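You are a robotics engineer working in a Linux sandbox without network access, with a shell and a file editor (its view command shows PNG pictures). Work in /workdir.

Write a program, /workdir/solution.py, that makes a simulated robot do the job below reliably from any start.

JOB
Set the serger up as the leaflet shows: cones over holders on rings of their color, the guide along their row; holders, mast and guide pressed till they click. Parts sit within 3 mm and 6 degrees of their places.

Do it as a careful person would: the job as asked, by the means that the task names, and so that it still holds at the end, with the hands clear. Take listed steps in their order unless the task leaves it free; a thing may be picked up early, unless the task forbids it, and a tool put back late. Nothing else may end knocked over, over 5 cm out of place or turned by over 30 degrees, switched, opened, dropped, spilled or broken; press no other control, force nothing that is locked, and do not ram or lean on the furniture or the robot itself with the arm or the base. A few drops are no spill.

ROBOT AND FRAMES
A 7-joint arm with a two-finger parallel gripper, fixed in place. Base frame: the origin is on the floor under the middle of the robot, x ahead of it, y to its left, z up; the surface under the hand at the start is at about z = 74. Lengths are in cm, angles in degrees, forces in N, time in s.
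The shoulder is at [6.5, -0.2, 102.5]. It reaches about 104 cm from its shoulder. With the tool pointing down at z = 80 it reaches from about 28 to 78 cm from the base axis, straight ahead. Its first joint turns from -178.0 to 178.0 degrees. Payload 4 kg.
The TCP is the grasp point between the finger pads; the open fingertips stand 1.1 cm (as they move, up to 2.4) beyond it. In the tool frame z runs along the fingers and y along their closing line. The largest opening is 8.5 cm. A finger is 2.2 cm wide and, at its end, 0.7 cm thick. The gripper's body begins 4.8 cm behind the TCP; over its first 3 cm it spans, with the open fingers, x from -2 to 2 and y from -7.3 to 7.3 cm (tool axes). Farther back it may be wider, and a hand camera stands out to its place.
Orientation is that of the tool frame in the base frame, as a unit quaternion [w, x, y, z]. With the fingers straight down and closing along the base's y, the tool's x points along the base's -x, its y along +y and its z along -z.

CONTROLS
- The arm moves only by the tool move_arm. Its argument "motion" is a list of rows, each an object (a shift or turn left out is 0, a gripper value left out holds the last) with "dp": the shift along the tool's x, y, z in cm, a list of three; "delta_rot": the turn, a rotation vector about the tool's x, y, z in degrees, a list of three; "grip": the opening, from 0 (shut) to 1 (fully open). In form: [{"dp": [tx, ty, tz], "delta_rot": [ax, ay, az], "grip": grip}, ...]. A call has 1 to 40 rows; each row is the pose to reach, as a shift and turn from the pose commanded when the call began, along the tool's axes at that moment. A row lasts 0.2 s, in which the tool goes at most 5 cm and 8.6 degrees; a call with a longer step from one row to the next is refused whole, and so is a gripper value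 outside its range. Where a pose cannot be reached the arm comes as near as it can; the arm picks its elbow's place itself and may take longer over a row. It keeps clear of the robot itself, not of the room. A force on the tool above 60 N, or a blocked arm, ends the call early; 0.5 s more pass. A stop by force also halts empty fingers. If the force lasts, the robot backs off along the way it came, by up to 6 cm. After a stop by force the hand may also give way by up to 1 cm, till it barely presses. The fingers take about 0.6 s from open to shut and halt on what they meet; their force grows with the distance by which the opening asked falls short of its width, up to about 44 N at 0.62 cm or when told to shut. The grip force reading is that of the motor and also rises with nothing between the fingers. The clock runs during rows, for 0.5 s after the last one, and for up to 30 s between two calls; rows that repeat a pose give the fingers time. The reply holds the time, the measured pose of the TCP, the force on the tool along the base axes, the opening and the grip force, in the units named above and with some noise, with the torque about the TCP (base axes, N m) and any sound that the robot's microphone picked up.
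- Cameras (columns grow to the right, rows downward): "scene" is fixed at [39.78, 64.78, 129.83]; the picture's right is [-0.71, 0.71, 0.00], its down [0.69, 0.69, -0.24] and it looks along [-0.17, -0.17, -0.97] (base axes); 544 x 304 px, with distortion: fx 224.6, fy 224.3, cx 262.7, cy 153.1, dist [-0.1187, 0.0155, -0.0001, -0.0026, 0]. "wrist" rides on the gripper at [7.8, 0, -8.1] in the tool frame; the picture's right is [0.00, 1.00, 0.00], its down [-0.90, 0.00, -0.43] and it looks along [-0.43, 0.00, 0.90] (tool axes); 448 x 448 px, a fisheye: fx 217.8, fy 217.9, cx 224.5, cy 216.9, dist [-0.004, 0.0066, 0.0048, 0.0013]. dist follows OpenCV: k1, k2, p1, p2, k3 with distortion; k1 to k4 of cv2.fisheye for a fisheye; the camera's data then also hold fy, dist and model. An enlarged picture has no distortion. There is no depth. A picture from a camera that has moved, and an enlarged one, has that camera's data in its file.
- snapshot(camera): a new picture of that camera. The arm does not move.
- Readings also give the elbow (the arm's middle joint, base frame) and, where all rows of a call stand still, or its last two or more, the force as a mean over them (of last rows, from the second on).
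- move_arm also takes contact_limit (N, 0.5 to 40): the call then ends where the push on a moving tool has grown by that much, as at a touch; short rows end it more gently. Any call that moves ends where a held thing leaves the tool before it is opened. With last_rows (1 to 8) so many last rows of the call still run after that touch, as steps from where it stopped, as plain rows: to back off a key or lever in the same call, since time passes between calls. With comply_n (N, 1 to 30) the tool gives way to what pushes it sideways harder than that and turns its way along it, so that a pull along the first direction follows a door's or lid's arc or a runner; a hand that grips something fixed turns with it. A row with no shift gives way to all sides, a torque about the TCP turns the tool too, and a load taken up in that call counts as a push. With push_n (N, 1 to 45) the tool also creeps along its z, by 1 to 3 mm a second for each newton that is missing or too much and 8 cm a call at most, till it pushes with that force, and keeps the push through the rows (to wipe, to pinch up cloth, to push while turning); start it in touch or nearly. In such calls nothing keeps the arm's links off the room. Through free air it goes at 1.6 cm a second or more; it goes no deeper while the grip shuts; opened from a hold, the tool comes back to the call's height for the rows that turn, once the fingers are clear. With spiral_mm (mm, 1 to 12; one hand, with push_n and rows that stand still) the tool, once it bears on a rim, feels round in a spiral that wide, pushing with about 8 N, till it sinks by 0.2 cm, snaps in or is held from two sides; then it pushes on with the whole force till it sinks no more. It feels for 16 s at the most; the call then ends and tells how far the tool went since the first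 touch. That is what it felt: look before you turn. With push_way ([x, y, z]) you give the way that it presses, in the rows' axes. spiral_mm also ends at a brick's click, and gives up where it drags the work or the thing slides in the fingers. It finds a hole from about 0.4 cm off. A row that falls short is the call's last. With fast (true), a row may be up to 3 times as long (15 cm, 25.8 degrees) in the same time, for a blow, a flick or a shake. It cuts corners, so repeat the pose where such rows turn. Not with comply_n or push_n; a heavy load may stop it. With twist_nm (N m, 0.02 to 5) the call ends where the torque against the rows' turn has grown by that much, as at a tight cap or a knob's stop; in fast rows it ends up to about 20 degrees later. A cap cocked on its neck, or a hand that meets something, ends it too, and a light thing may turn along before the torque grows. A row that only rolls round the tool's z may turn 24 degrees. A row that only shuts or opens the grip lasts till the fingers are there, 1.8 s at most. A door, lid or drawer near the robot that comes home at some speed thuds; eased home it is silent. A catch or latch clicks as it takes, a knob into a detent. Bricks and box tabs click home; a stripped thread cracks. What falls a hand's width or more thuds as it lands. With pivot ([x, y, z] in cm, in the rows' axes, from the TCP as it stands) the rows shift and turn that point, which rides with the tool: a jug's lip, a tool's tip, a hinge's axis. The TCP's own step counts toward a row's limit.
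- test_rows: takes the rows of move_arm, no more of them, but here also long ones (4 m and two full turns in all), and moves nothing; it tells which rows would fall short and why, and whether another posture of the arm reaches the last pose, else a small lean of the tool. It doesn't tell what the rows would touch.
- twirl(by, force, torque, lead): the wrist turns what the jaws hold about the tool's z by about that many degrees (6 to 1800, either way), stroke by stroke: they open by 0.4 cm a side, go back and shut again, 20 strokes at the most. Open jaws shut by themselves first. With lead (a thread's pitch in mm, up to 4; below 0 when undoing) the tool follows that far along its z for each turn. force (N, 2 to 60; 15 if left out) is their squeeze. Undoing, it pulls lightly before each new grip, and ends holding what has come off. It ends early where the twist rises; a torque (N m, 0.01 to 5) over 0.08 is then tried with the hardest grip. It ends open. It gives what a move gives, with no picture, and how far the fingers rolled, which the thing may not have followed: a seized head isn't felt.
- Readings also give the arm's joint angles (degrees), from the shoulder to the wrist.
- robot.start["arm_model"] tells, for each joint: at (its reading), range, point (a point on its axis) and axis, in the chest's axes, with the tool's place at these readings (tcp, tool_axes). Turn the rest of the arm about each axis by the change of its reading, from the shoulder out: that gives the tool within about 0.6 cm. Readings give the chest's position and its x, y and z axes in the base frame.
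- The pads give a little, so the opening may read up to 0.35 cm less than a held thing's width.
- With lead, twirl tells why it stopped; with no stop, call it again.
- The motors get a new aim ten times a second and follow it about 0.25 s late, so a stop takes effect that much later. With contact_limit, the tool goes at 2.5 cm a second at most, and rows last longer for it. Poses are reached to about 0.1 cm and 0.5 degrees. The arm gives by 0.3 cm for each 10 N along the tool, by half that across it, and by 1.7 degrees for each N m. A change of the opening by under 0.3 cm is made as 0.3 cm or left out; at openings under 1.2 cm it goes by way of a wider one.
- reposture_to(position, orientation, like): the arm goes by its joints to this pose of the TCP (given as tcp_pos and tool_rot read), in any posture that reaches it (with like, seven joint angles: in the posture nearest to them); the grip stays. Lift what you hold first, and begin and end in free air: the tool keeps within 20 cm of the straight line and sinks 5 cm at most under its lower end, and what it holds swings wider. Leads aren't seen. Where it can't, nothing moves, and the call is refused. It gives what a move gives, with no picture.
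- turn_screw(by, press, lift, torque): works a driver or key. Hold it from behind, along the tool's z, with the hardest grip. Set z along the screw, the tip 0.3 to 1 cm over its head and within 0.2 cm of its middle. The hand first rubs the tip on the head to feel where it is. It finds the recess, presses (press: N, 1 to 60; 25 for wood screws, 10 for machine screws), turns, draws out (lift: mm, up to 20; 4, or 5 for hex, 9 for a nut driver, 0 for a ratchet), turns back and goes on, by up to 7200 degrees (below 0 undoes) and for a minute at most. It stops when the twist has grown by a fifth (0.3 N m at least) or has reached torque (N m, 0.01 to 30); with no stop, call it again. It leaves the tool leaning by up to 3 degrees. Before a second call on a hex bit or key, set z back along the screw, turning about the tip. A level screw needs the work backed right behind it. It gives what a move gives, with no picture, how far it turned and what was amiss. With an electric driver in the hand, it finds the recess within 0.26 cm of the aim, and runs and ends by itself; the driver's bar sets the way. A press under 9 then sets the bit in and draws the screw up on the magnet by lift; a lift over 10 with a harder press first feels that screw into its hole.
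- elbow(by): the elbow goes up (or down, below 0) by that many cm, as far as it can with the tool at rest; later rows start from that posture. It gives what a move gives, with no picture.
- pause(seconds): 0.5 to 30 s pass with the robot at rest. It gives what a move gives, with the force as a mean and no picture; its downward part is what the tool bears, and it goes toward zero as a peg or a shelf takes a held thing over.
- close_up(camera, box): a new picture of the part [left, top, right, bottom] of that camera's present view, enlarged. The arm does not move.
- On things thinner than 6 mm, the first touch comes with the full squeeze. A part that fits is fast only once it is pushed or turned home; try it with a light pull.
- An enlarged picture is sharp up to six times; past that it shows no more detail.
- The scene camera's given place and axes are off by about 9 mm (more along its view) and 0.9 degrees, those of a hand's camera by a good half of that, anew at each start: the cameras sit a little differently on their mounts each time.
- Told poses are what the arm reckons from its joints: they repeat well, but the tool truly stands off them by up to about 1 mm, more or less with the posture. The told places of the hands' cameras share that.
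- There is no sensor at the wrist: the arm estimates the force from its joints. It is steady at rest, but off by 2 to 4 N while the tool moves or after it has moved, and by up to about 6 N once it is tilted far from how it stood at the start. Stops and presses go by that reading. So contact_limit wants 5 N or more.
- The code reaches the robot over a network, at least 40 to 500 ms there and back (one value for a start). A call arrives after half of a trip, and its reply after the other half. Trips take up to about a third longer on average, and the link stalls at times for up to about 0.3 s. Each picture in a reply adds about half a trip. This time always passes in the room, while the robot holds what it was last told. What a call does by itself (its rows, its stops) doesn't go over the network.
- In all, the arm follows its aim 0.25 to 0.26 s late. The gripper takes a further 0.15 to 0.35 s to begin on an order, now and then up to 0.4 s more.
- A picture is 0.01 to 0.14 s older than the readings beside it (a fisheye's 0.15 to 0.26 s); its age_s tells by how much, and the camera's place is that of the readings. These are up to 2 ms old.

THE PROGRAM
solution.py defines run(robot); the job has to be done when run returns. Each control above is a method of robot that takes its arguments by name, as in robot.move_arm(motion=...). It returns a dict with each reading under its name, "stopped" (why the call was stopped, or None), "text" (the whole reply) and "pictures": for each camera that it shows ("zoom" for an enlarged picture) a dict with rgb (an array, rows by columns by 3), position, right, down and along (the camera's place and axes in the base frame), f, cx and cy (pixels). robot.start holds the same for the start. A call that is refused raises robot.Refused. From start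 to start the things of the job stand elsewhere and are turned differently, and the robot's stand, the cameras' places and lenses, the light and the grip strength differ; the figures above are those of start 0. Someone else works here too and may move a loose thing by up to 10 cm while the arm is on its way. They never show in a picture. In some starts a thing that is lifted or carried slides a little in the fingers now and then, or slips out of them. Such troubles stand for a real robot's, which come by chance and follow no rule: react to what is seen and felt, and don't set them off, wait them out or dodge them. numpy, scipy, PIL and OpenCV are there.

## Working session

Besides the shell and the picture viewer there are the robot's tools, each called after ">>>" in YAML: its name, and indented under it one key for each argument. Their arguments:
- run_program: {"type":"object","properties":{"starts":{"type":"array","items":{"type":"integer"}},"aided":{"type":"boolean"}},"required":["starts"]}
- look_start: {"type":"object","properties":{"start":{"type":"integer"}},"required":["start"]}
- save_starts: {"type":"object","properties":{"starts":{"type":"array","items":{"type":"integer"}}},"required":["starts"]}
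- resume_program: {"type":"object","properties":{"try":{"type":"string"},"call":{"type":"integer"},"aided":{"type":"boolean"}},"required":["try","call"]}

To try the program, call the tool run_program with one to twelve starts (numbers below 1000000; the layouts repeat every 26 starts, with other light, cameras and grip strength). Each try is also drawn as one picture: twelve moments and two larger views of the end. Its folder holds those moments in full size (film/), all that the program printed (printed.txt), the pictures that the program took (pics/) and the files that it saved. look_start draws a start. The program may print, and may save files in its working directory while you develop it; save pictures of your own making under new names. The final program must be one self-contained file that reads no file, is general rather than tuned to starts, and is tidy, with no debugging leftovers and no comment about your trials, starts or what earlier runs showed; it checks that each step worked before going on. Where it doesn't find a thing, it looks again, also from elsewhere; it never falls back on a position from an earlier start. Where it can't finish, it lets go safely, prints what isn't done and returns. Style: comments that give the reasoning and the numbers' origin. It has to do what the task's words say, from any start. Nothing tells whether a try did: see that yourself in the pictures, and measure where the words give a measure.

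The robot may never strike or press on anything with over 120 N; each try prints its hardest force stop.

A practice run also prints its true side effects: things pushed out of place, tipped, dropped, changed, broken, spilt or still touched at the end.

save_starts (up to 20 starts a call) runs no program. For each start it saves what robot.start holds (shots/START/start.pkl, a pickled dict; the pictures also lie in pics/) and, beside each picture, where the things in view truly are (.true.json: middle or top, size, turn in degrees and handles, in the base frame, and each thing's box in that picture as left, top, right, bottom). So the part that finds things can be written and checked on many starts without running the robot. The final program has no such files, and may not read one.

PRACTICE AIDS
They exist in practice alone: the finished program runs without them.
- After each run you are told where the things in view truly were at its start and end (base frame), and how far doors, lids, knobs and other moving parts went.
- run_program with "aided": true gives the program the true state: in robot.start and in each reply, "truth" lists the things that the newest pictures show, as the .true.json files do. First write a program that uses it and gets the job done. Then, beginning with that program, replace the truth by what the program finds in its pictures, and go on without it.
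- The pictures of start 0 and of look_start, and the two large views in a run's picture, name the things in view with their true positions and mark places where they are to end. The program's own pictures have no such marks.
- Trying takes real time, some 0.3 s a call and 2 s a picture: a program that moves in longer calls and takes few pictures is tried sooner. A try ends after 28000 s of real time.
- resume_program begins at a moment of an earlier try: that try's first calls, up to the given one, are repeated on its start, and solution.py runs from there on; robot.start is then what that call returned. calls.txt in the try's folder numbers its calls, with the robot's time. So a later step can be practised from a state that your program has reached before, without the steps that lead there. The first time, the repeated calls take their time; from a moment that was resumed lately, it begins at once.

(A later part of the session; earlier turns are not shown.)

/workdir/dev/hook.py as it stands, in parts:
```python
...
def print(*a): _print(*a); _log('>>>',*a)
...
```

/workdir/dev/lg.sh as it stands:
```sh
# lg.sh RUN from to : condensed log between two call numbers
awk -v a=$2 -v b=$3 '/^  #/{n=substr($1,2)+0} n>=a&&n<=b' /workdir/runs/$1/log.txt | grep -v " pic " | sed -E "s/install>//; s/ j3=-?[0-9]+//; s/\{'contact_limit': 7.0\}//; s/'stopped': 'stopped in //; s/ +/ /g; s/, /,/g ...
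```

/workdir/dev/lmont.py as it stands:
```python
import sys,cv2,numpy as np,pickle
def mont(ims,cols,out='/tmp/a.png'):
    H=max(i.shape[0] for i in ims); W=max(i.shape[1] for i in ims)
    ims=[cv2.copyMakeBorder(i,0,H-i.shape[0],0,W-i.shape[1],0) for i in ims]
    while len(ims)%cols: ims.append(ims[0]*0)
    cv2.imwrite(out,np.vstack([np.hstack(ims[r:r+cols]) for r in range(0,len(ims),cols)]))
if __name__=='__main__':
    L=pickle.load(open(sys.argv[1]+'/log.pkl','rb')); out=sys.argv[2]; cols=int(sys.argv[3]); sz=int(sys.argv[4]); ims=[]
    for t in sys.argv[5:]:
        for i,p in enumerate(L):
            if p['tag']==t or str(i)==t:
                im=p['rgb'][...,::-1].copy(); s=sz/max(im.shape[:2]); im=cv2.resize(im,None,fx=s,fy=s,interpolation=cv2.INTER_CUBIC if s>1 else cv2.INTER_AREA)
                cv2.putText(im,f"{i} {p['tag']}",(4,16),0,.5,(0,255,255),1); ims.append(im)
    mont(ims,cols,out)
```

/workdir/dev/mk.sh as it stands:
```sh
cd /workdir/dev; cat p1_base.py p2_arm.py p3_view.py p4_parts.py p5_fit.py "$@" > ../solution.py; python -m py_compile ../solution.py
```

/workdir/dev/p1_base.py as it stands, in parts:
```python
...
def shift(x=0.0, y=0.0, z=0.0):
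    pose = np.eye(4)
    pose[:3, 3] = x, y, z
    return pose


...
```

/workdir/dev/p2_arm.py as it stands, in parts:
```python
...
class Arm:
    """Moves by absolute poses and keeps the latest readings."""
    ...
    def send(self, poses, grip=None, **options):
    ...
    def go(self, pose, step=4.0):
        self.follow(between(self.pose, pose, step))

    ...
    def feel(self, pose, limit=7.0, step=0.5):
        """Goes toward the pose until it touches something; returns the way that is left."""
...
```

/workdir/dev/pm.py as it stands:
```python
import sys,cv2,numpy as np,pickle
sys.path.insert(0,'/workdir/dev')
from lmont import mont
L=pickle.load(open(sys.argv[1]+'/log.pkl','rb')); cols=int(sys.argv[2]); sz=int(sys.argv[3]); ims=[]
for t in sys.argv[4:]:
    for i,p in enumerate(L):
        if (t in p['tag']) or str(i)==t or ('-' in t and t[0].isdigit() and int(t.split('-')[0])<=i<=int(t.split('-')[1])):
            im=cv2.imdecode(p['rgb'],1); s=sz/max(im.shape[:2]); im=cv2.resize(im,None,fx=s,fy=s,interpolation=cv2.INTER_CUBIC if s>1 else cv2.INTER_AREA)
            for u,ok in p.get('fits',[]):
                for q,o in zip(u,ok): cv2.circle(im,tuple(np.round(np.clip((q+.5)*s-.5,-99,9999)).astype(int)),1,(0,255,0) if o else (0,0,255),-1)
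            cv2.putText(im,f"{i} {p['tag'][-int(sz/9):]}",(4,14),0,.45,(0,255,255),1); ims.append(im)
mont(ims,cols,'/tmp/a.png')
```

```bash
cd /workdir && grep -n " pic " runs/015_start7/log.txt | awk '{print $2,$4,$5}' | sed 's/install>//' | tr '\n' ';' | cut -c1-9000
```

```text
#4 0 find_serger>look;#6 1 find_serger>calibrate>look;#8 2 find_serger>calibrate>look;#10 3 find_serger>calibrate>look;#12 4 find_serger>calibrate>look;#14 5 search>scan>overview>look;#15 6 search>scan>inspect_loose>inspect>look;#16 7 search>scan>inspect_loose>inspect>look;#17 8 search>scan>inspect_loose>inspect>look;#18 9 search>scan>inspect_loose>inspect>look;#19 10 search>scan>inspect_loose>inspect>look;#20 11 search>scan>inspect_loose>inspect>look;#21 12 search>scan>inspect_loose>inspect>look;#22 13 search>scan>inspect_loose>inspect>look;#23 14 search>scan>inspect_loose>inspect>look;#24 15 search>scan>inspect_loose>inspect>look;#25 16 search>scan>inspect_loose>inspect>look;#26 17 search>scan>inspect_loose>inspect>look;#28 18 search>scan>overview>look;#29 19 search>scan>inspect_loose>inspect>look;#30 20 search>scan>inspect_loose>inspect>look;#31 21 search>scan>inspect_loose>inspect>look;#32 22 search>scan>inspect_loose>inspect>look;#34 23 search>scan>overview>look;#35 24 search>scan>inspect_loose>inspect>look;#38 25 search>scan>overview>look;#39 26 search>scan>inspect_loose>inspect>look;#40 27 search>scan>inspect_loose>inspect>look;#42 28 pick>search>scan>overview>look;#45 29 pick>overview>look;#46 30 pick>inspect_loose>inspect>look;#48 31 pick>overview>look;#49 32 pick>inspect_loose>inspect>look;#53 33 put>measure_hold>look;#55 34 put>measure_hold>look;#62 35 put>enter>measure_hold>look;#67 36 put>enter>measure_hold>look;#74 37 put>enter>measure_hold>look;#79 38 put>enter>measure_hold>look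;#87 39 put>enter>measure_hold>look;#92 40 put>enter>measure_hold>look;#96 41 put>enter>measure_hold>look;#101 42 put>measure_hold>look;#104 43 put>inspect>look;#107 44 pick>search>scan>overview>look;#110 45 pick>overview>look;#111 46 pick>inspect_loose>inspect>look;#113 47 pick>overview>look;#114 48 pick>inspect_loose>inspect>look;#122 49 put>measure_hold>look;#124 50 put>measure_hold>look;#131 51 put>enter>measure_hold>look;#135 52 put>enter>measure_hold>look;#139 53 put>enter>measure_hold>look;#143 54 put>enter>measure_hold>look;#148 55 put>enter>measure_hold>look;#154 56 put>enter>measure_hold>look;#159 57 put>measure_hold>look;#162 58 put>inspect>look;#165 59 pick>search>scan>overview>look;#168 60 pick>overview>look;#169 61 pick>inspect_loose>inspect>look;#171 62 pick>overview>look;#172 63 pick>inspect_loose>inspect>look;#176 64 put>measure_hold>look;#178 65 put>measure_hold>look;#185 66 put>enter>measure_hold>look;#190 67 put>measure_hold>look;#193 68 put>inspect>look;#196 69 pick>search>scan>overview>look;#199 70 pick>overview>look;#200 71 pick>inspect_loose>inspect>look;#202 72 pick>overview>look;#203 73 pick>inspect_loose>inspect>look;#207 74 put>measure_hold>look;#209 75 put>measure_hold>look;#215 76 put>enter>measure_hold>look;#221 77 put>measure_hold>look;#224 78 put>inspect>look;#227 79 pick>search>scan>overview>look;#228 80 pick>search>scan>inspect_loose>inspect>look;#229 81 pick>search>scan>inspect_loose>inspect>look;#230 82 pick>search>scan>inspect_loose>inspect>look;#231 83 pick>search>scan>inspect_loose>inspect>look;#234 84 pick>overview>look;#235 85 pick>inspect_loose>inspect>look;#237 86 pick>overview>look;#238 87 pick>inspect_loose>inspect>look;#242 88 put>measure_hold>look;#244 89 put>measure_hold>look;#251 90 put>enter>measure_hold>look;#253 91 put>measure_hold>look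;#256 92 put>inspect>look;#259 93 pick>search>scan>overview>look;#262 94 pick>overview>look;#263 95 pick>inspect_loose>inspect>look;#265 96 pick>overview>look;#266 97 pick>inspect_loose>inspect>look;#271 98 pick>search>scan>overview>look;#272 99 pick>search>scan>inspect_loose>inspect>look;#273 100 pick>search>scan>inspect_loose>inspect>look;#276 101 pick>overview>look;#277 102 pick>inspect_loose>inspect>look;#279 103 pick>overview>look;#280 104 pick>inspect_loose>inspect>look;#284 105 put>measure_hold>look;#287 106 put>measure_hold>look;#291 107 put>enter>measure_hold>look;#293 108 put>measure_hold>look;#296 109 put>inspect>look;#299 110 pick>search>scan>overview>look;#302 111 pick>overview>look;#303 112 pick>inspect_loose>inspect>look;#305 113 pick>overview>look;#306 114 pick>inspect_loose>inspect>look;#310 115 put>measure_hold>look;#312 116 put>measure_hold>look;#315 117 put>enter>measure_hold>look;#317 118 put>measure_hold>look;#320 119 put>inspect>look;#323 120 pick>search>scan>overview>look;#326 121 pick>overview>look;#327 122 pick>inspect_loose>inspect>look;#329 123 pick>overview>look;#330 124 pick>inspect_loose>inspect>look;#338 125 put>measure_hold>look;#341 126 put>measure_hold>look;#346 127 put>enter>measure_hold>look;#348 128 put>measure_hold>look;#351 129 put>inspect>look;#354 130 pick>search>scan>overview>look;#357 131 pick>overview>look;#358 132 pick>inspect_loose>inspect>look;#360 133 pick>overview>look;#361 134 pick>inspect_loose>inspect>look;#365 135 put>measure_hold>look;#366 136 put>measure_hold>look;#369 137 put>measure_hold>look;#370 138 put>measure_hold>look;#377 139 put>enter>measure_hold>look;#378 140 put>enter>measure_hold>look;#382 141 put>measure_hold>look;#383 142 put>measure_hold>look;#386 143 put>inspect>look;#389 144 pick>search>scan>overview>look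;#392 145 pick>overview>look;#393 146 pick>inspect_loose>inspect>look;#395 147 pick>overview>look;#396 148 pick>inspect_loose>inspect>look;#403 149 put>measure_hold>look;#404 150 put>measure_hold>look;#406 151 put>measure_hold>look;#407 152 put>measure_hold>look;#414 153 put>enter>measure_hold>look;#415 154 put>enter>measure_hold>look;#420 155 put>enter>measure_hold>look;#421 156 put>enter>measure_hold>look;#429 157 put>enter>measure_hold>look;#430 158 put>enter>measure_hold>look;#434 159 put>enter>measure_hold>look;#435 160 put>enter>measure_hold>look;#439 161 put>enter>measure_hold>look;#440 162 put>enter>measure_hold>look;#445 163 put>enter>measure_hold>look;#446 164 put>enter>measure_hold>look;#451 165 put>measure_hold>look;#452 166 put>measure_hold>look;#455 167 put>inspect>look;#458 168 pick>search>scan>overview>look;#461 169 pick>overview>look;#462 170 pick>inspect_loose>inspect>look;#464 171 pick>overview>look;#465 172 pick>inspect_loose>inspect>look;#469 173 put>measure_hold>look;#472 174 put>measure_hold>look;#477 175 put>enter>measure_hold>look;#485 176 put>enter>measure_hold>look;#492 177 put>enter>measure_hold>look;#497 178 put>enter>measure_hold>look;#501 179 put>enter>measure_hold>look;#505 180 put>enter>measure_hold>look;#510 181 put>enter>measure_hold>look;#518 182 put>enter>measure_hold>look;#522 183 put>enter>measure_hold>look;#526 184 put>enter>measure_hold>look;#531 185 put>enter>measure_hold>look;#535 186 put>enter>measure_hold>look;#539 187 put>enter>measure_hold>look;#543 188 put>enter>measure_hold>look;#549 189 put>enter>measure_hold>look;#551 190 put>measure_hold>look;#554 191 put>inspect>look;
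```

```bash
cd /workdir && python dev/pm.py runs/015_start7 4 400 34 35 42 43 89 90 96 97 137 138 139 140 151 152 174 175
```

```text
(no output)
```

View /tmp/a.png

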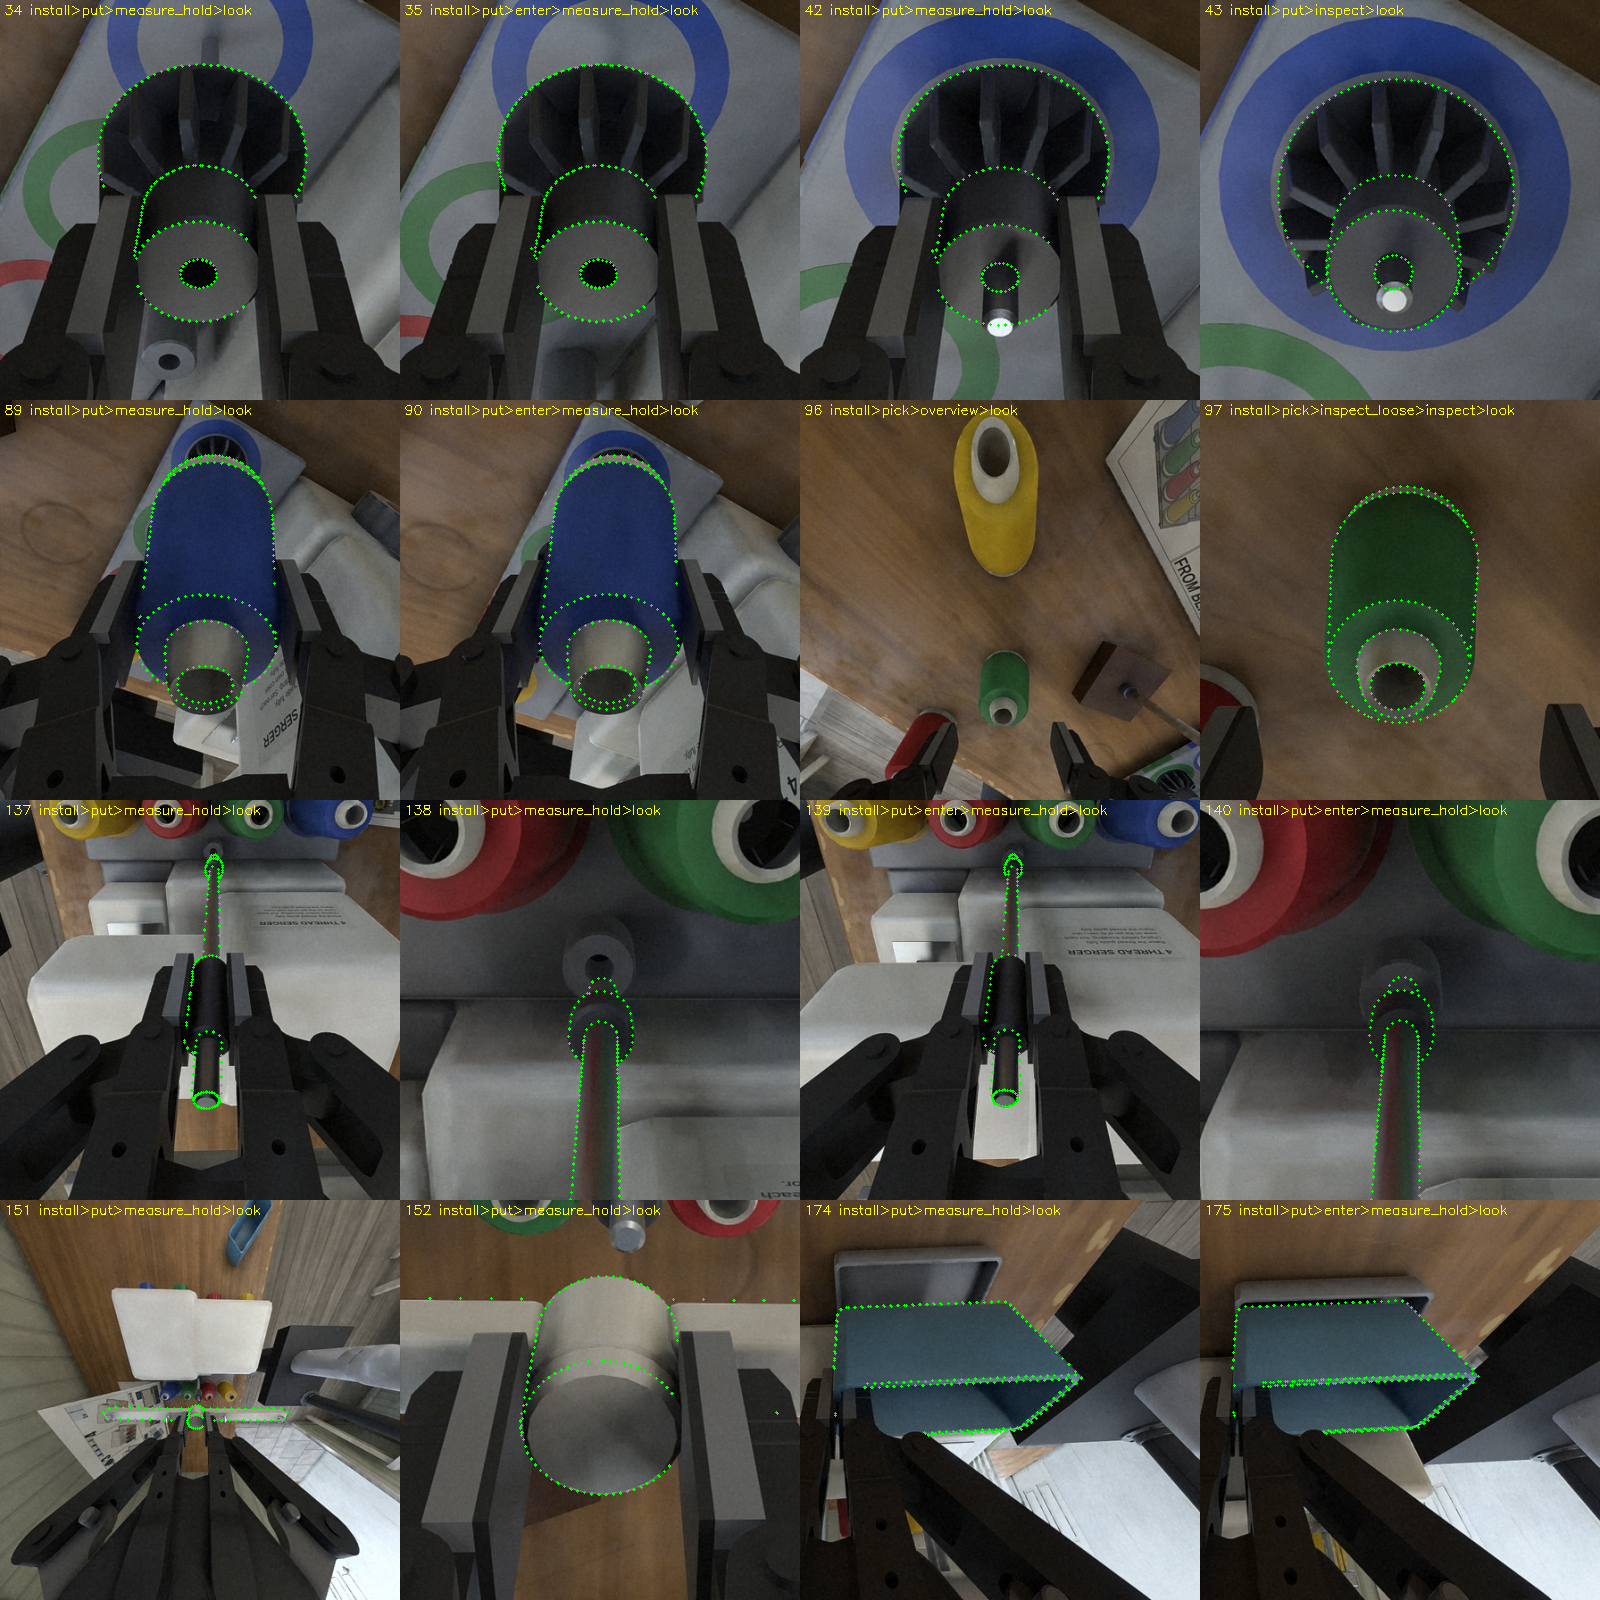

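```bash
cd /workdir && ls runs runs/015_start7 dev; grep -l spiral runs/*/calls.txt runs/*/*.txt dev/*.py 2>/dev/null | sort -u; grep -h spiral runs/*/printed.txt runs/*/log.txt 2>/dev/null | cut -c1-400 | head; sed -n 55,63p runs/015_start7/calls.txt | cut -c1-200
```

```text
dev:
b.sh
calib.py
geo.py
hook.py
lg.sh
lib0.py
lmont.py
mk.sh
mont.py
off.py
p1_base.py
p2_arm.py
p3_view.py
p4_parts.py
p5_fit.py
p6_bench.py
p7_job.py
pm.py
sub.py
x2.py
x_collect.py
x_job.py

runs:
003_start5
004_start5
005_start5
006_start5
007_start5
008_start5
009_start5
009_start7
010_start5
011_start5
011_start7
012_start0
012_start1
012_start10
012_start11
012_start12
012_start13
012_start2
012_start3
012_start4
012_start6
012_start8
012_start9
013_start7
014_start7
015_start7

runs/015_start7:
calls.txt
film
film.png
log.pkl
log.txt
pics
printed.txt
solution.py
55 123.4 s close_up
56 125.4 s move_arm
57 126.6 s move_arm
58 127.9 s move_arm
59 129.2 s move_arm
60 130.5 s move_arm
61 132.6 s move_arm
62 133.0 s close_up
63 134.6 s move_arm
```

```bash
cd /workdir && sh dev/lg.sh 015_start7 355 480 190 | grep -v -E "settle|enter>go" | awk '!/^ fit/ || NR%1==0' | cut -c1-175
```

```text
 #355 618s pick>grip p[49.7,27.07,110.86] a[31.8,14.7,-0.0] F[-1.0,1.9,-0.4] w3.12 f0 
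 #356 620s pick p[57.99,32.2,108.22] a[38.3,0.1,-0.1] F[-0.8,-0.6,0.3] w3.12 f0 
 fit mast 0.71 at [6.8 21.13 0.8] tilt 0.0 moved [0.08 -0.08 0.] [0. 0. 0.] truth off [0.15 -0.05 0.] tilt 0
 #359 624s pick>feel p[58.05,32.15,103.2] a[38.8,-0.3,0.1] F[-0.3,-1.0,0.2] w3.12 f0 
 fit mast 0.73 at [6.8 21.14 0.8] tilt 0.0 moved [0. 0.01 0.] [0. 0. 0.] truth off [0.15 -0.04 0.] tilt 0
 #362 629s pick>feel p[58.08,32.18,95.93] a[38.4,0.0,0.1] F[0.4,1.3,0.9] w3.12 f0 
 #363 631s pick>grip p[58.06,32.19,96.03] a[38.4,0.3,-0.1] F[0.0,1.6,1.5] w1.48 f44 
 #364 633s pick>go p[58.1,32.18,101.47] a[38.4,0.3,-0.1] F[-1.5,0.4,-1.4] w1.48 f44 
 fit mast 0.74 at [6.78 21.04 6.24] tilt 0.5 moved [-0.1 0.03 0.] [0.3 -0.4 -0.] truth off [0.14 -0.04 0.04] tilt 0
 fit mast 0.75 at [6.79 21.04 6.22] tilt 0.4 moved [-0.1 0.04 0.02] [0.3 -0.3 -0.] truth off [0.13 -0.05 0.02] tilt 0
 #367 639s put p[49.61,6.03,108.27] a[90.0,0.4,-0.1] F[-0.2,0.6,-0.8] w1.48 f43 
 #368 641s put p[51.21,6.36,105.04] a[90.4,0.9,-0.6] F[0.1,-0.4,-0.4] w1.48 f44 
 fit mast 0.75 at [0.07 -4.49 9.86] tilt 0.3 moved [0.04 0.04 -0.07] [-0.1 -0. 0.] truth off [0.13 0.04 0.06] tilt 1
 fit mast 0.74 at [0.07 -4.5 9.82] tilt 0.4 moved [0.03 0.03 -0.03] [-0. 0.1 0.] truth off [0.13 0.01 0.02] tilt 1
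 #376 652s put>enter>feel p[51.21,6.35,100.55] a[90.4,0.4,-0.4] F[-0.5,-0.6,-1.0] w1.48 f44 
 fit mast 0.69 at [0.02 -4.65 5.32] tilt 0.1 moved [0.03 0.02 0.] [0. 0.1 -0.] truth off [0.12 0.03 0.02] tilt 0
 fit mast 0.69 at [0.02 -4.65 5.33] tilt 0.1 moved [0.03 0.02 0.] [0. 0.1 0.] truth off [0.12 0.04 0.03] tilt 0
 #379 655s put>feel p[51.3,6.36,98.95] a[90.4,0.4,-0.2] F[0.0,1.0,4.9] w1.48 f43 
 #380 658s put>press p[51.31,6.41,98.83] a[90.4,0.3,-0.3] F[-3.3,0.2,17.5] w1.48 f44 {'push_n': 18} {'heard': 'snap'}
 #381 660s put>press p[51.29,6.4,98.83] a[90.4,0.3,-0.3] F[-0.5,0.7,1.6] w1.48 f44 {'push_n': 2} 
 fit mast 0.74 at [-0.02 -4.62 3.59] tilt 0.3 moved [0.01 -0.1 0.01] [0.2 0.1 0.] truth off [0.14 0.07 -0.01] tilt 0
 fit mast 0.73 at [-0.02 -4.63 3.61] tilt 0.3 moved [0.01 -0.1 -0.] [0.2 0. 0.] truth off [0.14 0.08 0.01] tilt 0
 #384 663s put>let_go>grip p[51.28,6.39,98.74] a[90.4,0.9,-0.2] F[-0.2,1.6,-0.6] w2.76 f0 
 #385 665s put>let_go>go p[51.22,6.39,107.77] a[90.4,0.9,-0.2] F[-0.2,0.1,0.6] w2.76 f0 
 fit mast 0.75 at [-0.05 -4.8 3.66] tilt 0.5 moved [-0.03 -0.17 0.06] [-0.4 0. 0.] truth off [0.11 -0.02 0.06] tilt 0
 #387 670s pick>search>scan p[40.62,-17.07,111.08] a[-26.3,15.2,-0.1] F[-1.9,1.6,-0.2] w2.76 f0 
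 #388 672s pick>search>scan>grip p[40.63,-17.09,111.1] a[-26.3,15.2,-0.1] F[-1.9,1.5,-0.6] w8.52 f0 
 #390 676s pick>grip p[40.63,-17.09,111.1] a[-26.3,15.2,-0.1] F[-1.9,1.5,-0.6] w3.72 f0 
 #391 679s pick p[49.49,-21.5,85.45] a[-78.0,-0.0,-0.2] F[1.1,0.9,0.0] w3.72 f0 
 fit guide 0.81 at [-2.08 -32.51 0.] tilt 0.0 moved [-0.06 -0.05 0.] [0. 0. 0.4] truth off [-0.1 -0.05 0.15] tilt 0
 #394 683s pick>feel p[49.47,-21.56,80.53] a[-77.5,-0.0,-0.2] F[-0.9,0.9,-0.4] w3.72 f0 
 fit guide 0.80 at [-2.08 -32.54 0.] tilt 0.0 moved [0. -0.02 0.] [0. 0. -0.] truth off [-0.1 -0.07 0.15] tilt 0
 #397 686s pick>feel p[49.54,-21.62,77.78] a[-76.9,0.2,0.3] F[-1.0,-0.7,-0.8] w3.72 f0 
 #401 692s pick>grip p[49.49,-21.55,77.76] a[-76.9,0.2,0.3] F[0.3,1.2,-0.7] w2.2 f44 
 #402 694s pick>go p[49.51,-21.56,83.33] a[-76.9,0.2,0.3] F[-0.8,1.5,-0.7] w2.2 f44 
 fit guide 0.72 at [-2.23 -32.51 5.46] tilt 2.1 moved [-0.08 0.15 0.1] [0.3 -2.1 -0.] truth off [-0.15 -0.09 0.01] tilt 0
 fit guide 0.53 at [-2.12 -32.53 5.57] tilt 0.0 moved [-0.03 0.05 0.] [-0. -0. 0.] truth off [-0.04 -0.07 0.12] tilt 0
 #405 699s put p[51.67,6.41,109.36] a[-89.3,2.2,-0.1] F[-1.5,1.2,-1.5] w2.2 f44 
 fit guide 0.68 at [0.08 -4.66 31.53] tilt 0.3 moved [0.01 0.01 -0.04] [0. -0.2 0.] truth off [-0.11 -0.09 0.08] tilt 2
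 fit guide 0.67 at [0.08 -4.65 31.5] tilt 0.2 moved [-0. 0. -0.] [-0. -0. -0.] truth off [-0.11 -0.07 0.05] tilt 2
 #413 709s put>enter>feel p[51.61,6.42,105.76] a[-89.3,2.3,-0.2] F[-0.9,0.0,1.0] w2.2 f44 {row 7: TOUCH'}
 fit guide 0.69 at [0.05 -4.65 27.96] tilt 0.6 moved [0.01 -0.03 -0.06] [0.1 -0.5 0.1] truth off [-0.14 -0.08 0.11] tilt 2
 fit guide 0.67 at [0.05 -4.64 27.92] tilt 0.2 moved [-0. -0.03 -0.03] [0. -0. 0.] truth off [-0.14 -0.06 0.07] tilt 2
 #419 717s put>enter>feel p[51.55,6.38,105.78] a[-89.4,2.3,0.3] F[-1.3,0.7,0.6] w2.2 f43 {row 7: TOUCH'}
 fit guide 0.70 at [0.02 -4.71 27.97] tilt 0.7 moved [0.03 -0. -0.03] [0.1 -0.6 0.1] truth off [-0.18 -0.04 0.02] tilt 2
 fit guide 0.69 at [0.02 -4.7 27.94] tilt 0.3 moved [0.02 -0. -0.] [0. -0. -0.] truth off [-0.18 -0.03 -0.01] tilt 2
 #428 728s put>enter>feel p[51.72,6.35,105.76] a[-89.3,2.3,-0.2] F[-1.2,0.3,0.6] w2.2 f44 {row 8: TOUCH'}
 fit guide 0.69 at [0.15 -4.71 27.95] tilt 0.4 moved [-0.02 0.01 -0.03] [0. -0.3 0.] truth off [-0.14 -0.04 0.] tilt 2
 fit guide 0.67 at [0.15 -4.71 27.92] tilt 0.2 moved [-0.03 0.01 -0.] [0. -0. -0.] truth off [-0.14 -0.03 -0.03] tilt 2
 #433 735s put>enter>feel p[51.62,6.45,105.76] a[-89.4,2.4,-0.0] F[-1.3,0.3,-0.6] w2.2 f44 {row 8: TOUCH'}
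 fit guide 0.68 at [0.07 -4.62 27.96] tilt 0.3 moved [0. -0.01 -0.04] [0.1 -0.4 0.1] truth off [-0.13 -0.05 0.11] tilt 2
 fit guide 0.69 at [0.06 -4.61 27.94] tilt 0.1 moved [-0. -0. -0.01] [0. -0. -0.] truth off [-0.13 -0.03 0.09] tilt 2
 #438 741s put>enter>feel p[51.46,6.47,105.76] a[-89.4,2.4,-0.0] F[-0.8,2.4,1.0] w2.2 f44 {row 7: TOUCH'}
 fit guide 0.70 at [-0.1 -4.6 27.95] tilt 0.3 moved [0.01 0. -0.01] [0.1 -0.4 0.1] truth off [-0.19 -0.03 0.1] tilt 2
 fit guide 0.70 at [-0.1 -4.6 27.94] tilt 0.1 moved [0.01 0. 0.] [0. -0. -0.] truth off [-0.19 -0.02 0.09] tilt 2
 #444 748s put>enter>feel p[51.34,6.39,104.89] a[-89.4,2.4,-0.0] F[-0.4,-1.0,-1.1] w2.2 f44 
 fit guide 0.69 at [-0.21 -4.69 27.1] tilt 0.3 moved [0.01 -0.01 -0.03] [0.1 -0.4 0.] truth off [-0.1 -0.02 0.05] tilt 2
 fit guide 0.70 at [-0.21 -4.68 27.07] tilt 0.1 moved [-0. -0.01 -0.] [0. -0. -0.] truth off [-0.1 -0. 0.02] tilt 2
 #447 752s put>feel p[51.33,6.36,104.11] a[-89.4,2.3,0.1] F[0.0,1.1,1.1] w2.2 f44 {row 4: TOUCH'}
 #448 754s put>press p[51.35,6.35,104.08] a[-89.4,2.4,0.2] F[-3.0,1.0,17.9] w2.2 f44 {'push_n': 18} 
 #449 757s put>press p[51.3,6.37,103.94] a[-89.4,2.4,0.7] F[-6.8,-0.2,30.8] w2.2 f44 {'push_n': 30} {'heard': 'snap'}
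 #450 759s put>press p[51.3,6.37,103.95] a[-89.4,2.4,0.5] F[-1.5,1.1,2.2] w2.2 f44 {'push_n': 2} 
 fit guide 0.68 at [-0.25 -4.66 26.18] tilt 2.2 moved [-0.04 0.03 -0.05] [-0.1 -2.3 0.1] truth off [-0.15 -0.04 0.03] tilt 0
 fit guide 0.63 at [-0.24 -4.68 26.13] tilt 0.5 moved [-0.03 0.02 0.] [-0. -0. -0.] truth off [-0.14 0. -0.02] tilt 0
 #453 762s put>let_go>grip p[51.41,6.37,103.81] a[-89.4,2.4,-0.0] F[-1.4,1.4,-0.2] w3.48 f0 
 #454 764s put>let_go>go p[51.35,6.4,112.86] a[-89.4,2.4,0.1] F[-0.3,1.1,1.1] w3.48 f0 
 fit guide 0.93 at [-0.21 -4.66 26.18] tilt 2.2 moved [0.03 -0. 0.] [0. 0. -0.3] truth off [-0.11 -0.04 0.03] tilt 0
 #456 768s pick>search>scan p[31.92,-25.37,111.0] a[-44.2,14.7,-0.2] F[0.2,0.9,-0.5] w3.48 f0 
 #457 770s pick>search>scan>grip p[31.93,-25.36,110.99] a[-44.2,14.7,-0.2] F[0.1,0.9,-0.6] w8.52 f0 
 #459 773s pick>grip p[31.93,-25.36,110.99] a[-44.2,14.7,-0.2] F[0.1,0.9,-0.5] w1.88 f0 
 #460 776s pick p[42.16,-28.74,88.03] a[-38.4,-19.9,0.1] F[-0.3,0.4,0.6] w1.88 f0 
 fit trim catcher 0.85 at [-12.85 -43.17 0.] tilt 0.0 moved [-0.05 -0.02 0.] [0. 0. 0.3] truth off [-0.01 -0.07 0.] tilt 0
 #463 780s pick>feel p[42.13,-28.72,83.03] a[-38.0,-19.9,0.1] F[0.3,1.2,-0.2] w1.88 f0 
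 fit trim catcher 0.81 at [-12.88 -43.18 0.] tilt 0.0 moved [-0.02 -0.01 0.] [0. 0. -0.] truth off [-0.03 -0.08 0.] tilt 0
 #466 784s pick>feel p[42.04,-28.74,79.01] a[-37.9,-19.9,0.1] F[-0.5,-0.6,-0.3] w1.88 f0 
 #467 786s pick>grip p[42.05,-28.79,79.24] a[-38.3,-20.1,-0.7] F[-0.7,0.6,2.4] w0.32 f39 
 #468 788s pick>go p[42.0,-28.79,84.6] a[-38.0,-20.1,-0.1] F[0.7,-0.5,-0.7] w0.28 f39 
 fit trim catcher 0.81 at [-13.02 -43.21 5.2] tilt 1.7 moved [-0.03 0.13 0.13] [0.5 -0.2 -1.9] truth off [-0.22 -0.07 -0.09] tilt 2
 fit trim catcher 0.73 at [-12.92 -43.25 5.23] tilt 1.5 moved [0.05 0.1 0.07] [0.8 -0. -0.7] truth off [-0.12 -0.1 -0.07] tilt 2
 #470 793s put p[48.66,-16.41,84.87] a[-92.1,-20.0,-1.9] F[-0.1,-1.1,-1.7] w0.28 f38 
 #471 794s put p[48.66,-16.29,85.02] a[-92.0,-19.8,-1.8] F[-1.2,-0.3,-1.3] w0.28 f39 
 fit trim catcher 0.80 at [-7.84 -26.62 5.84] tilt 0.5 moved [-0.03 -0.02 -0.08] [0.2 -0.6 -0.] truth off [-0.21 0.09 -0.05] tilt 1
 fit trim catcher 0.77 at [-7.87 -26.64 5.79] tilt 0.2 moved [0. 0. -0.04] [-0. -0. -0.] truth off [-0.23 0.1 -0.1] tilt 1
 #476 802s put>enter>feel p[48.67,-16.28,81.28] a[-91.6,-19.9,-1.8] F[-1.2,0.9,0.4] w0.28 f39 {row 7: TOUCH'}
 fit trim catcher 0.81 at [-7.81 -26.72 2.13] tilt 0.3 moved [0.03 -0.06 -0.08] [0.1 -0.2 -0.1] truth off [-0.18 0. -0.07] tilt 1
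 fit trim catcher 0.83 at [-7.83 -26.7 2.1] tilt 0.1 moved [0.03 -0.04 -0.05] [-0. 0. -0.2] truth off [-0.19 0.03 -0.1] tilt 1
```

```bash
cd /workdir/dev && cat > x3.py <<'EOF'
def run(robot):
    arm=Arm(robot)
    print(arm.reply['tcp_pos'],arm.force)
    if abs(arm.opening-1.48)<0.1:
        arm.go(shift(0.15,0.2,0)@arm.pose); print(arm.reply['tcp_pos'])
        arm.feel(shift(z=-1.5)@arm.pose,step=0.2); print(arm.reply['tcp_pos'],arm.reply['stopped'])
    down = (-arm.pose[2, :3]).tolist()
    arm.send([arm.pose]*8,push_n=8,push_way=down,spiral_mm=4)
    print(arm.reply['text'])
    robot.snapshot(camera='wrist')
EOF
sh mk.sh x3.py
```

```text
(no output)
```

>>> resume_program:
  try: "015_start7"
  call: 78

```text
start 7: the program ran to its end; ended at 164 s after 2 calls; force stops 0; side effects: sg holder4 is still touched; picture: runs/016_start7/film.png
truly, at the start (base frame, cm): serger cone middle [58.0, 53.4, 79.6], turned -15.0 degrees; serger cone middle [34.2, 44.9, 79.6], turned -23.0 degrees; serger cone middle [48.1, 43.3, 79.6], turned 94.0 degrees; serger cone middle [40.9, 35.0, 79.6], turned 2.0 degrees; trim catcher middle [38.8, -32.2, 76.5], turned -129.0 degrees; cone holder middle [33.9, 23.7, 76.0], turned 129.0 degrees; cone holder middle [47.4, 26.6, 76.0], turned 9.0 degrees; cone holder middle [51.0, 18.1, 76.0], turned 3.0 degrees; cone holder middle [60.3, 19.4, 76.0], turned 37.0 degrees; thread mast middle [57.9, 32.2, 87.0], turned -67.0 degrees; thread guide middle [49.6, -21.5, 75.2], turned 12.0 degrees; mast block middle [57.9, 32.2, 75.7], turned -67.0 degrees
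truly, at the end (base frame, cm): serger cone middle [58.0, 53.4, 79.6], turned -15.0 degrees; serger cone middle [34.2, 44.9, 79.6], turned -23.0 degrees; serger cone middle [48.1, 43.3, 79.6], turned 94.0 degrees; serger cone middle [40.9, 35.0, 79.6], turned 2.0 degrees; trim catcher middle [38.8, -32.2, 76.5], turned -129.0 degrees; cone holder middle [33.9, 23.7, 76.0], turned 129.0 degrees; cone holder middle [47.4, 26.6, 76.0], turned 9.0 degrees; cone holder middle [51.0, 18.1, 76.0], turned 3.0 degrees; cone holder middle [62.7, 11.1, 81.4], turned 8.0 degrees; thread mast middle [57.9, 32.2, 87.0], turned -67.0 degrees; mast block middle [57.9, 32.2, 75.7], turned -67.0 degrees; leaflet middle [78.4, 30.1, 87.3], turned -88.0 degrees
[62.83, 11.4, 87.59] [-1.8  0.   2.4]
time_s: 163.7
tcp_pos: [62.68, 11.12, 84.61]
tool_rot: [0.01, 0.965, 0.261, -0.004]
ft_force: [-0.5, -0.3, -1.2]
mean force: [-1.65, 0.32, 6.32]
ft_torque: [-0.02, -0.07, 0.15]
grip_width: 2.2
finger_force: 43.9
joint angles: [14.8, 46.8, 6.2, 73.2, -3.8, 60.5, 21.6]
elbow: [35.81, 7.29, 131.19]
joints allow a turn about the tool's z of: [230.0, -190.0]
the tool went since the first touch: [-0.18, -0.3, -2.97]
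chest position: [-0.0, 0.01, 102.48]
chest axes: [[1.0, 0.0, 0.0], [0.0, 1.0, 0.0], [0.0, 0.0, 1.0]]
stopped in row 8: it sank and bears again, or is held from two sides; the commanded pose is now the measured one
```

>>> resume_program:
  try: "015_start7"
  call: 375

```text
start 7: the program ran to its end; ended at 671 s after 4 calls; force stops 0; side effects: sg mast is still touched; picture: runs/017_start7/film.png
truly, at the start (base frame, cm): serger cone middle [58.0, 53.4, 79.6], turned -15.0 degrees; serger cone middle [34.2, 44.9, 79.6], turned -23.0 degrees; serger cone middle [48.1, 43.3, 79.6], turned 94.0 degrees; serger cone middle [40.9, 35.0, 79.6], turned 2.0 degrees; trim catcher middle [38.8, -32.2, 76.5], turned -129.0 degrees; cone holder middle [33.9, 23.7, 76.0], turned 129.0 degrees; cone holder middle [47.4, 26.6, 76.0], turned 9.0 degrees; cone holder middle [51.0, 18.1, 76.0], turned 3.0 degrees; cone holder middle [60.3, 19.4, 76.0], turned 37.0 degrees; thread mast middle [57.9, 32.2, 87.0], turned -67.0 degrees; thread guide middle [49.6, -21.5, 75.2], turned 12.0 degrees; mast block middle [57.9, 32.2, 75.7], turned -67.0 degrees
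truly, at the end (base frame, cm): serger cone middle [39.9, 11.1, 82.8], turned -45.0 degrees; serger cone middle [47.6, 11.2, 82.8], turned -67.0 degrees; serger cone middle [55.1, 11.1, 82.8], turned 94.0 degrees; serger cone middle [62.7, 11.1, 82.8], turned -12.0 degrees; trim catcher middle [38.8, -32.2, 76.5], turned -129.0 degrees; cone holder middle [47.5, 11.0, 79.2], turned 113.0 degrees; cone holder middle [55.1, 11.0, 79.2], turned -55.0 degrees; thread mast middle [51.5, 6.5, 92.4], turned -13.0 degrees; mast block middle [57.9, 32.2, 75.7], turned -67.0 degrees; leaflet middle [78.4, 30.1, 87.3], turned -88.0 degrees
[51.28, 6.32, 102.03] [-0.5  0.4 -1.1]
[51.4, 6.53, 102.02]
[51.39, 6.5, 101.43] stopped in row 7: the force on the tool changed by as much as was asked; the commanded pose now lies on the row's line, as far along as the tool got
time_s: 670.0
tcp_pos: [51.43, 6.65, 101.37]
tool_rot: [0.001, 0.704, 0.71, 0.005]
ft_force: [-1.5, -0.7, 7.5]
mean force: [-1.54, 0.59, 7.24]
ft_torque: [-0.05, 0.13, 0.04]
grip_width: 1.48
finger_force: 43.5
joint angles: [2.4, 22.1, -8.1, 85.1, 2.9, 72.5, 79.7]
elbow: [21.79, 0.09, 141.51]
joints allow a turn about the tool's z of: [310.0, -150.0]
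the tool went since the first touch: [0.04, 0.13, -0.04]
chest position: [-0.01, 0.01, 102.48]
chest axes: [[1.0, 0.0, 0.0001], [0.0, 1.0, 0.0], [-0.0001, 0.0, 1.0]]
```

>>> resume_program:
  try: "015_start7"
  call: 428

```text
start 7: the program ran to its end; ended at 738 s after 2 calls; force stops 0; side effects: sg guide is still touched; picture: runs/018_start7/film.png
truly, at the start (base frame, cm): serger cone middle [58.0, 53.4, 79.6], turned -15.0 degrees; serger cone middle [34.2, 44.9, 79.6], turned -23.0 degrees; serger cone middle [48.1, 43.3, 79.6], turned 94.0 degrees; serger cone middle [40.9, 35.0, 79.6], turned 2.0 degrees; trim catcher middle [38.8, -32.2, 76.5], turned -129.0 degrees; cone holder middle [33.9, 23.7, 76.0], turned 129.0 degrees; cone holder middle [47.4, 26.6, 76.0], turned 9.0 degrees; cone holder middle [51.0, 18.1, 76.0], turned 3.0 degrees; cone holder middle [60.3, 19.4, 76.0], turned 37.0 degrees; thread mast middle [57.9, 32.2, 87.0], turned -67.0 degrees; thread guide middle [49.6, -21.5, 75.2], turned 12.0 degrees; mast block middle [57.9, 32.2, 75.7], turned -67.0 degrees
truly, at the end (base frame, cm): serger cone middle [39.9, 11.1, 82.8], turned -45.0 degrees; serger cone middle [47.6, 11.2, 82.8], turned -67.0 degrees; serger cone middle [55.1, 11.1, 82.8], turned 94.0 degrees; serger cone middle [62.7, 11.1, 82.8], turned -12.0 degrees; trim catcher middle [38.8, -32.2, 76.5], turned -129.0 degrees; thread mast middle [51.3, 6.3, 89.8], turned -14.0 degrees; thread guide middle [51.3, 6.4, 102.1], turned 0.0 degrees; mast block middle [57.9, 32.2, 75.7], turned -67.0 degrees; leaflet middle [78.4, 30.1, 87.3], turned -88.0 degrees
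[51.72, 6.34, 105.78] [-1.2  0.3  0.6]
time_s: 737.0
tcp_pos: [51.29, 6.44, 104.59]
tool_rot: [0.02, 0.712, -0.701, 0.019]
ft_force: [-0.2, -1.1, -1.0]
mean force: [-0.88, 0.52, 5.69]
ft_torque: [0.03, -0.06, 0.08]
grip_width: 2.2
finger_force: 43.9
joint angles: [20.9, 21.3, 16.2, 80.7, -2.8, 79.1, -94.3]
elbow: [20.61, 4.99, 141.59]
joints allow a turn about the tool's z of: [90.0, -320.0]
the tool went since the first touch: [-0.45, 0.09, -1.19]
chest position: [-0.0, 0.01, 102.48]
chest axes: [[1.0, 0.0, 0.0], [0.0, 1.0, 0.0], [0.0, 0.0, 1.0]]
stopped in row 8: it sank and bears again, or is held from two sides; the commanded pose is now the measured one
```

>>> resume_program:
  try: "015_start7"
  call: 476

```text
start 7: the program ran to its end; ended at 811 s after 2 calls; force stops 0; side effects: sg catcher is still touched; picture: runs/019_start7/film.png
truly, at the start (base frame, cm): serger cone middle [58.0, 53.4, 79.6], turned -15.0 degrees; serger cone middle [34.2, 44.9, 79.6], turned -23.0 degrees; serger cone middle [48.1, 43.3, 79.6], turned 94.0 degrees; serger cone middle [40.9, 35.0, 79.6], turned 2.0 degrees; trim catcher middle [38.8, -32.2, 76.5], turned -129.0 degrees; cone holder middle [33.9, 23.7, 76.0], turned 129.0 degrees; cone holder middle [47.4, 26.6, 76.0], turned 9.0 degrees; cone holder middle [51.0, 18.1, 76.0], turned 3.0 degrees; cone holder middle [60.3, 19.4, 76.0], turned 37.0 degrees; thread mast middle [57.9, 32.2, 87.0], turned -67.0 degrees; thread guide middle [49.6, -21.5, 75.2], turned 12.0 degrees; mast block middle [57.9, 32.2, 75.7], turned -67.0 degrees
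truly, at the end (base frame, cm): serger cone middle [39.9, 11.1, 82.8], turned -45.0 degrees; serger cone middle [47.6, 11.2, 82.8], turned -67.0 degrees; serger cone middle [55.1, 11.1, 82.8], turned 94.0 degrees; serger cone middle [62.7, 11.1, 82.8], turned -12.0 degrees; trim catcher middle [43.4, -15.6, 77.5], turned 179.0 degrees; thread mast middle [51.3, 6.3, 89.8], turned -14.0 degrees; thread guide middle [51.3, 6.3, 101.5], turned 0.0 degrees
[48.67, -16.29, 81.3] [-1.2  0.9  0.4]
time_s: 809.9
tcp_pos: [48.26, -16.11, 80.08]
tool_rot: [0.11, -0.687, 0.705, 0.137]
ft_force: [0.0, 0.9, 0.9]
mean force: [-1.04, 0.75, 6.59]
ft_torque: [-0.1, 0.01, 0.12]
grip_width: 0.28
finger_force: 38.7
joint angles: [-12.8, 47.8, 31.6, 93.6, -41.4, 66.3, -28.3]
elbow: [36.51, -7.61, 130.49]
joints allow a turn about the tool's z of: [160.0, -290.0]
the tool went since the first touch: [-0.44, 0.18, -1.22]
chest position: [-0.0, 0.01, 102.48]
chest axes: [[1.0, 0.0, 0.0], [0.0, 1.0, 0.0], [0.0, 0.0, 1.0]]
stopped in row 8: it sank and bears again, or is held from two sides; the commanded pose is now the measured one
```

```bash
cd /workdir; sh dev/lg.sh 015_start7 540 560 190; python dev/pm.py runs/015_start7 3 500 25 27 146 148 167 191
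```

```text
 #540 888s put>enter>go p[48.4,-15.98,81.97] a[-91.8,-19.4,-2.2] F[-0.7,1.3,-0.7] w0.28 f39 
 #541 890s put>enter>go p[48.3,-16.13,81.92] a[-91.7,-19.8,-1.6] F[0.1,2.1,-0.8] w0.28 f39 
 #542 892s put>enter>feel p[48.3,-16.17,81.25] a[-91.7,-19.9,-1.7] F[-1.6,2.1,-0.2] w0.28 f39 {row 7: TOUCH'}
 fit trim catcher 0.80 at [-8.09 -26.61 2.13] tilt 0.5 moved [-0.01 -0.07 -0.07] [-0. -0.1 -0.1] truth off [-0.16 0. -0.07] tilt 1
 fit trim catcher 0.86 at [-8.1 -26.6 2.11] tilt 0.4 moved [-0.02 -0.06 -0.05] [-0. 0. 0.] truth off [-0.18 0.02 -0.09] tilt 1
 #544 894s put>enter>go p[48.32,-16.15,81.9] a[-91.6,-19.9,-1.6] F[-0.5,0.6,-1.5] w0.28 f39 
 #545 895s put>enter>go p[48.29,-16.27,81.99] a[-91.9,-19.4,-2.4] F[-1.6,0.7,-1.3] w0.28 f39 
 #546 897s put>enter>settle p[48.28,-16.15,81.99] a[-91.9,-19.4,-2.4] F[-1.6,0.3,-1.2] w0.28 f38 
 #547 898s put>enter>settle p[48.29,-16.26,81.97] a[-92.1,-19.4,-2.4] F[-1.3,1.2,-1.2] w0.28 f38 
 #548 900s put>enter>feel p[48.23,-16.27,80.4] a[-92.1,-19.4,-2.4] F[-1.2,1.4,0.4] w0.28 f38 
 fit trim catcher 0.78 at [-8.27 -26.73 1.33] tilt 0.4 moved [-0.01 0.03 -0.02] [-0. -0.2 0.] truth off [-0.11 0. 0.03] tilt 0
 fit trim catcher 0.74 at [-8.28 -26.74 1.31] tilt 0.4 moved [0. 0.04 -0.] [-0. -0. -0.] truth off [-0.12 0. 0.02] tilt 0
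 #550 902s put>feel p[48.28,-16.3,80.05] a[-91.9,-19.5,-2.5] F[-1.1,1.0,2.7] w0.28 f39 
 fit trim catcher 0.72 at [-8.26 -26.77 0.98] tilt 0.6 moved [0. 0.03 0.] [-0. 0.2 0.3] truth off [-0.19 -0.03 -0.01] tilt 0
 fit trim catcher 0.71 at [-8.26 -26.75 0.99] tilt 0.5 moved [-0.01 0.03 0.] [0. -0. 0.1] truth off [-0.19 -0.03 -0.01] tilt 0
 #552 905s put>let_go>grip p[48.27,-16.19,79.94] a[-91.9,-19.6,-2.4] F[-1.4,0.3,-0.2] w1.6 f0 
 #553 907s put>let_go>go p[48.23,-16.24,88.99] a[-91.9,-19.5,-2.5] F[-1.6,0.9,0.1] w1.6 f0 
 fit trim catcher 0.80 at [-8.26 -26.76 0.91] tilt 0.5 moved [-0. -0.01 -0.08] [-0.1 -0. -0.9] truth off [-0.19 -0.03 -0.08] tilt 0
>>> done
cpu 70
```

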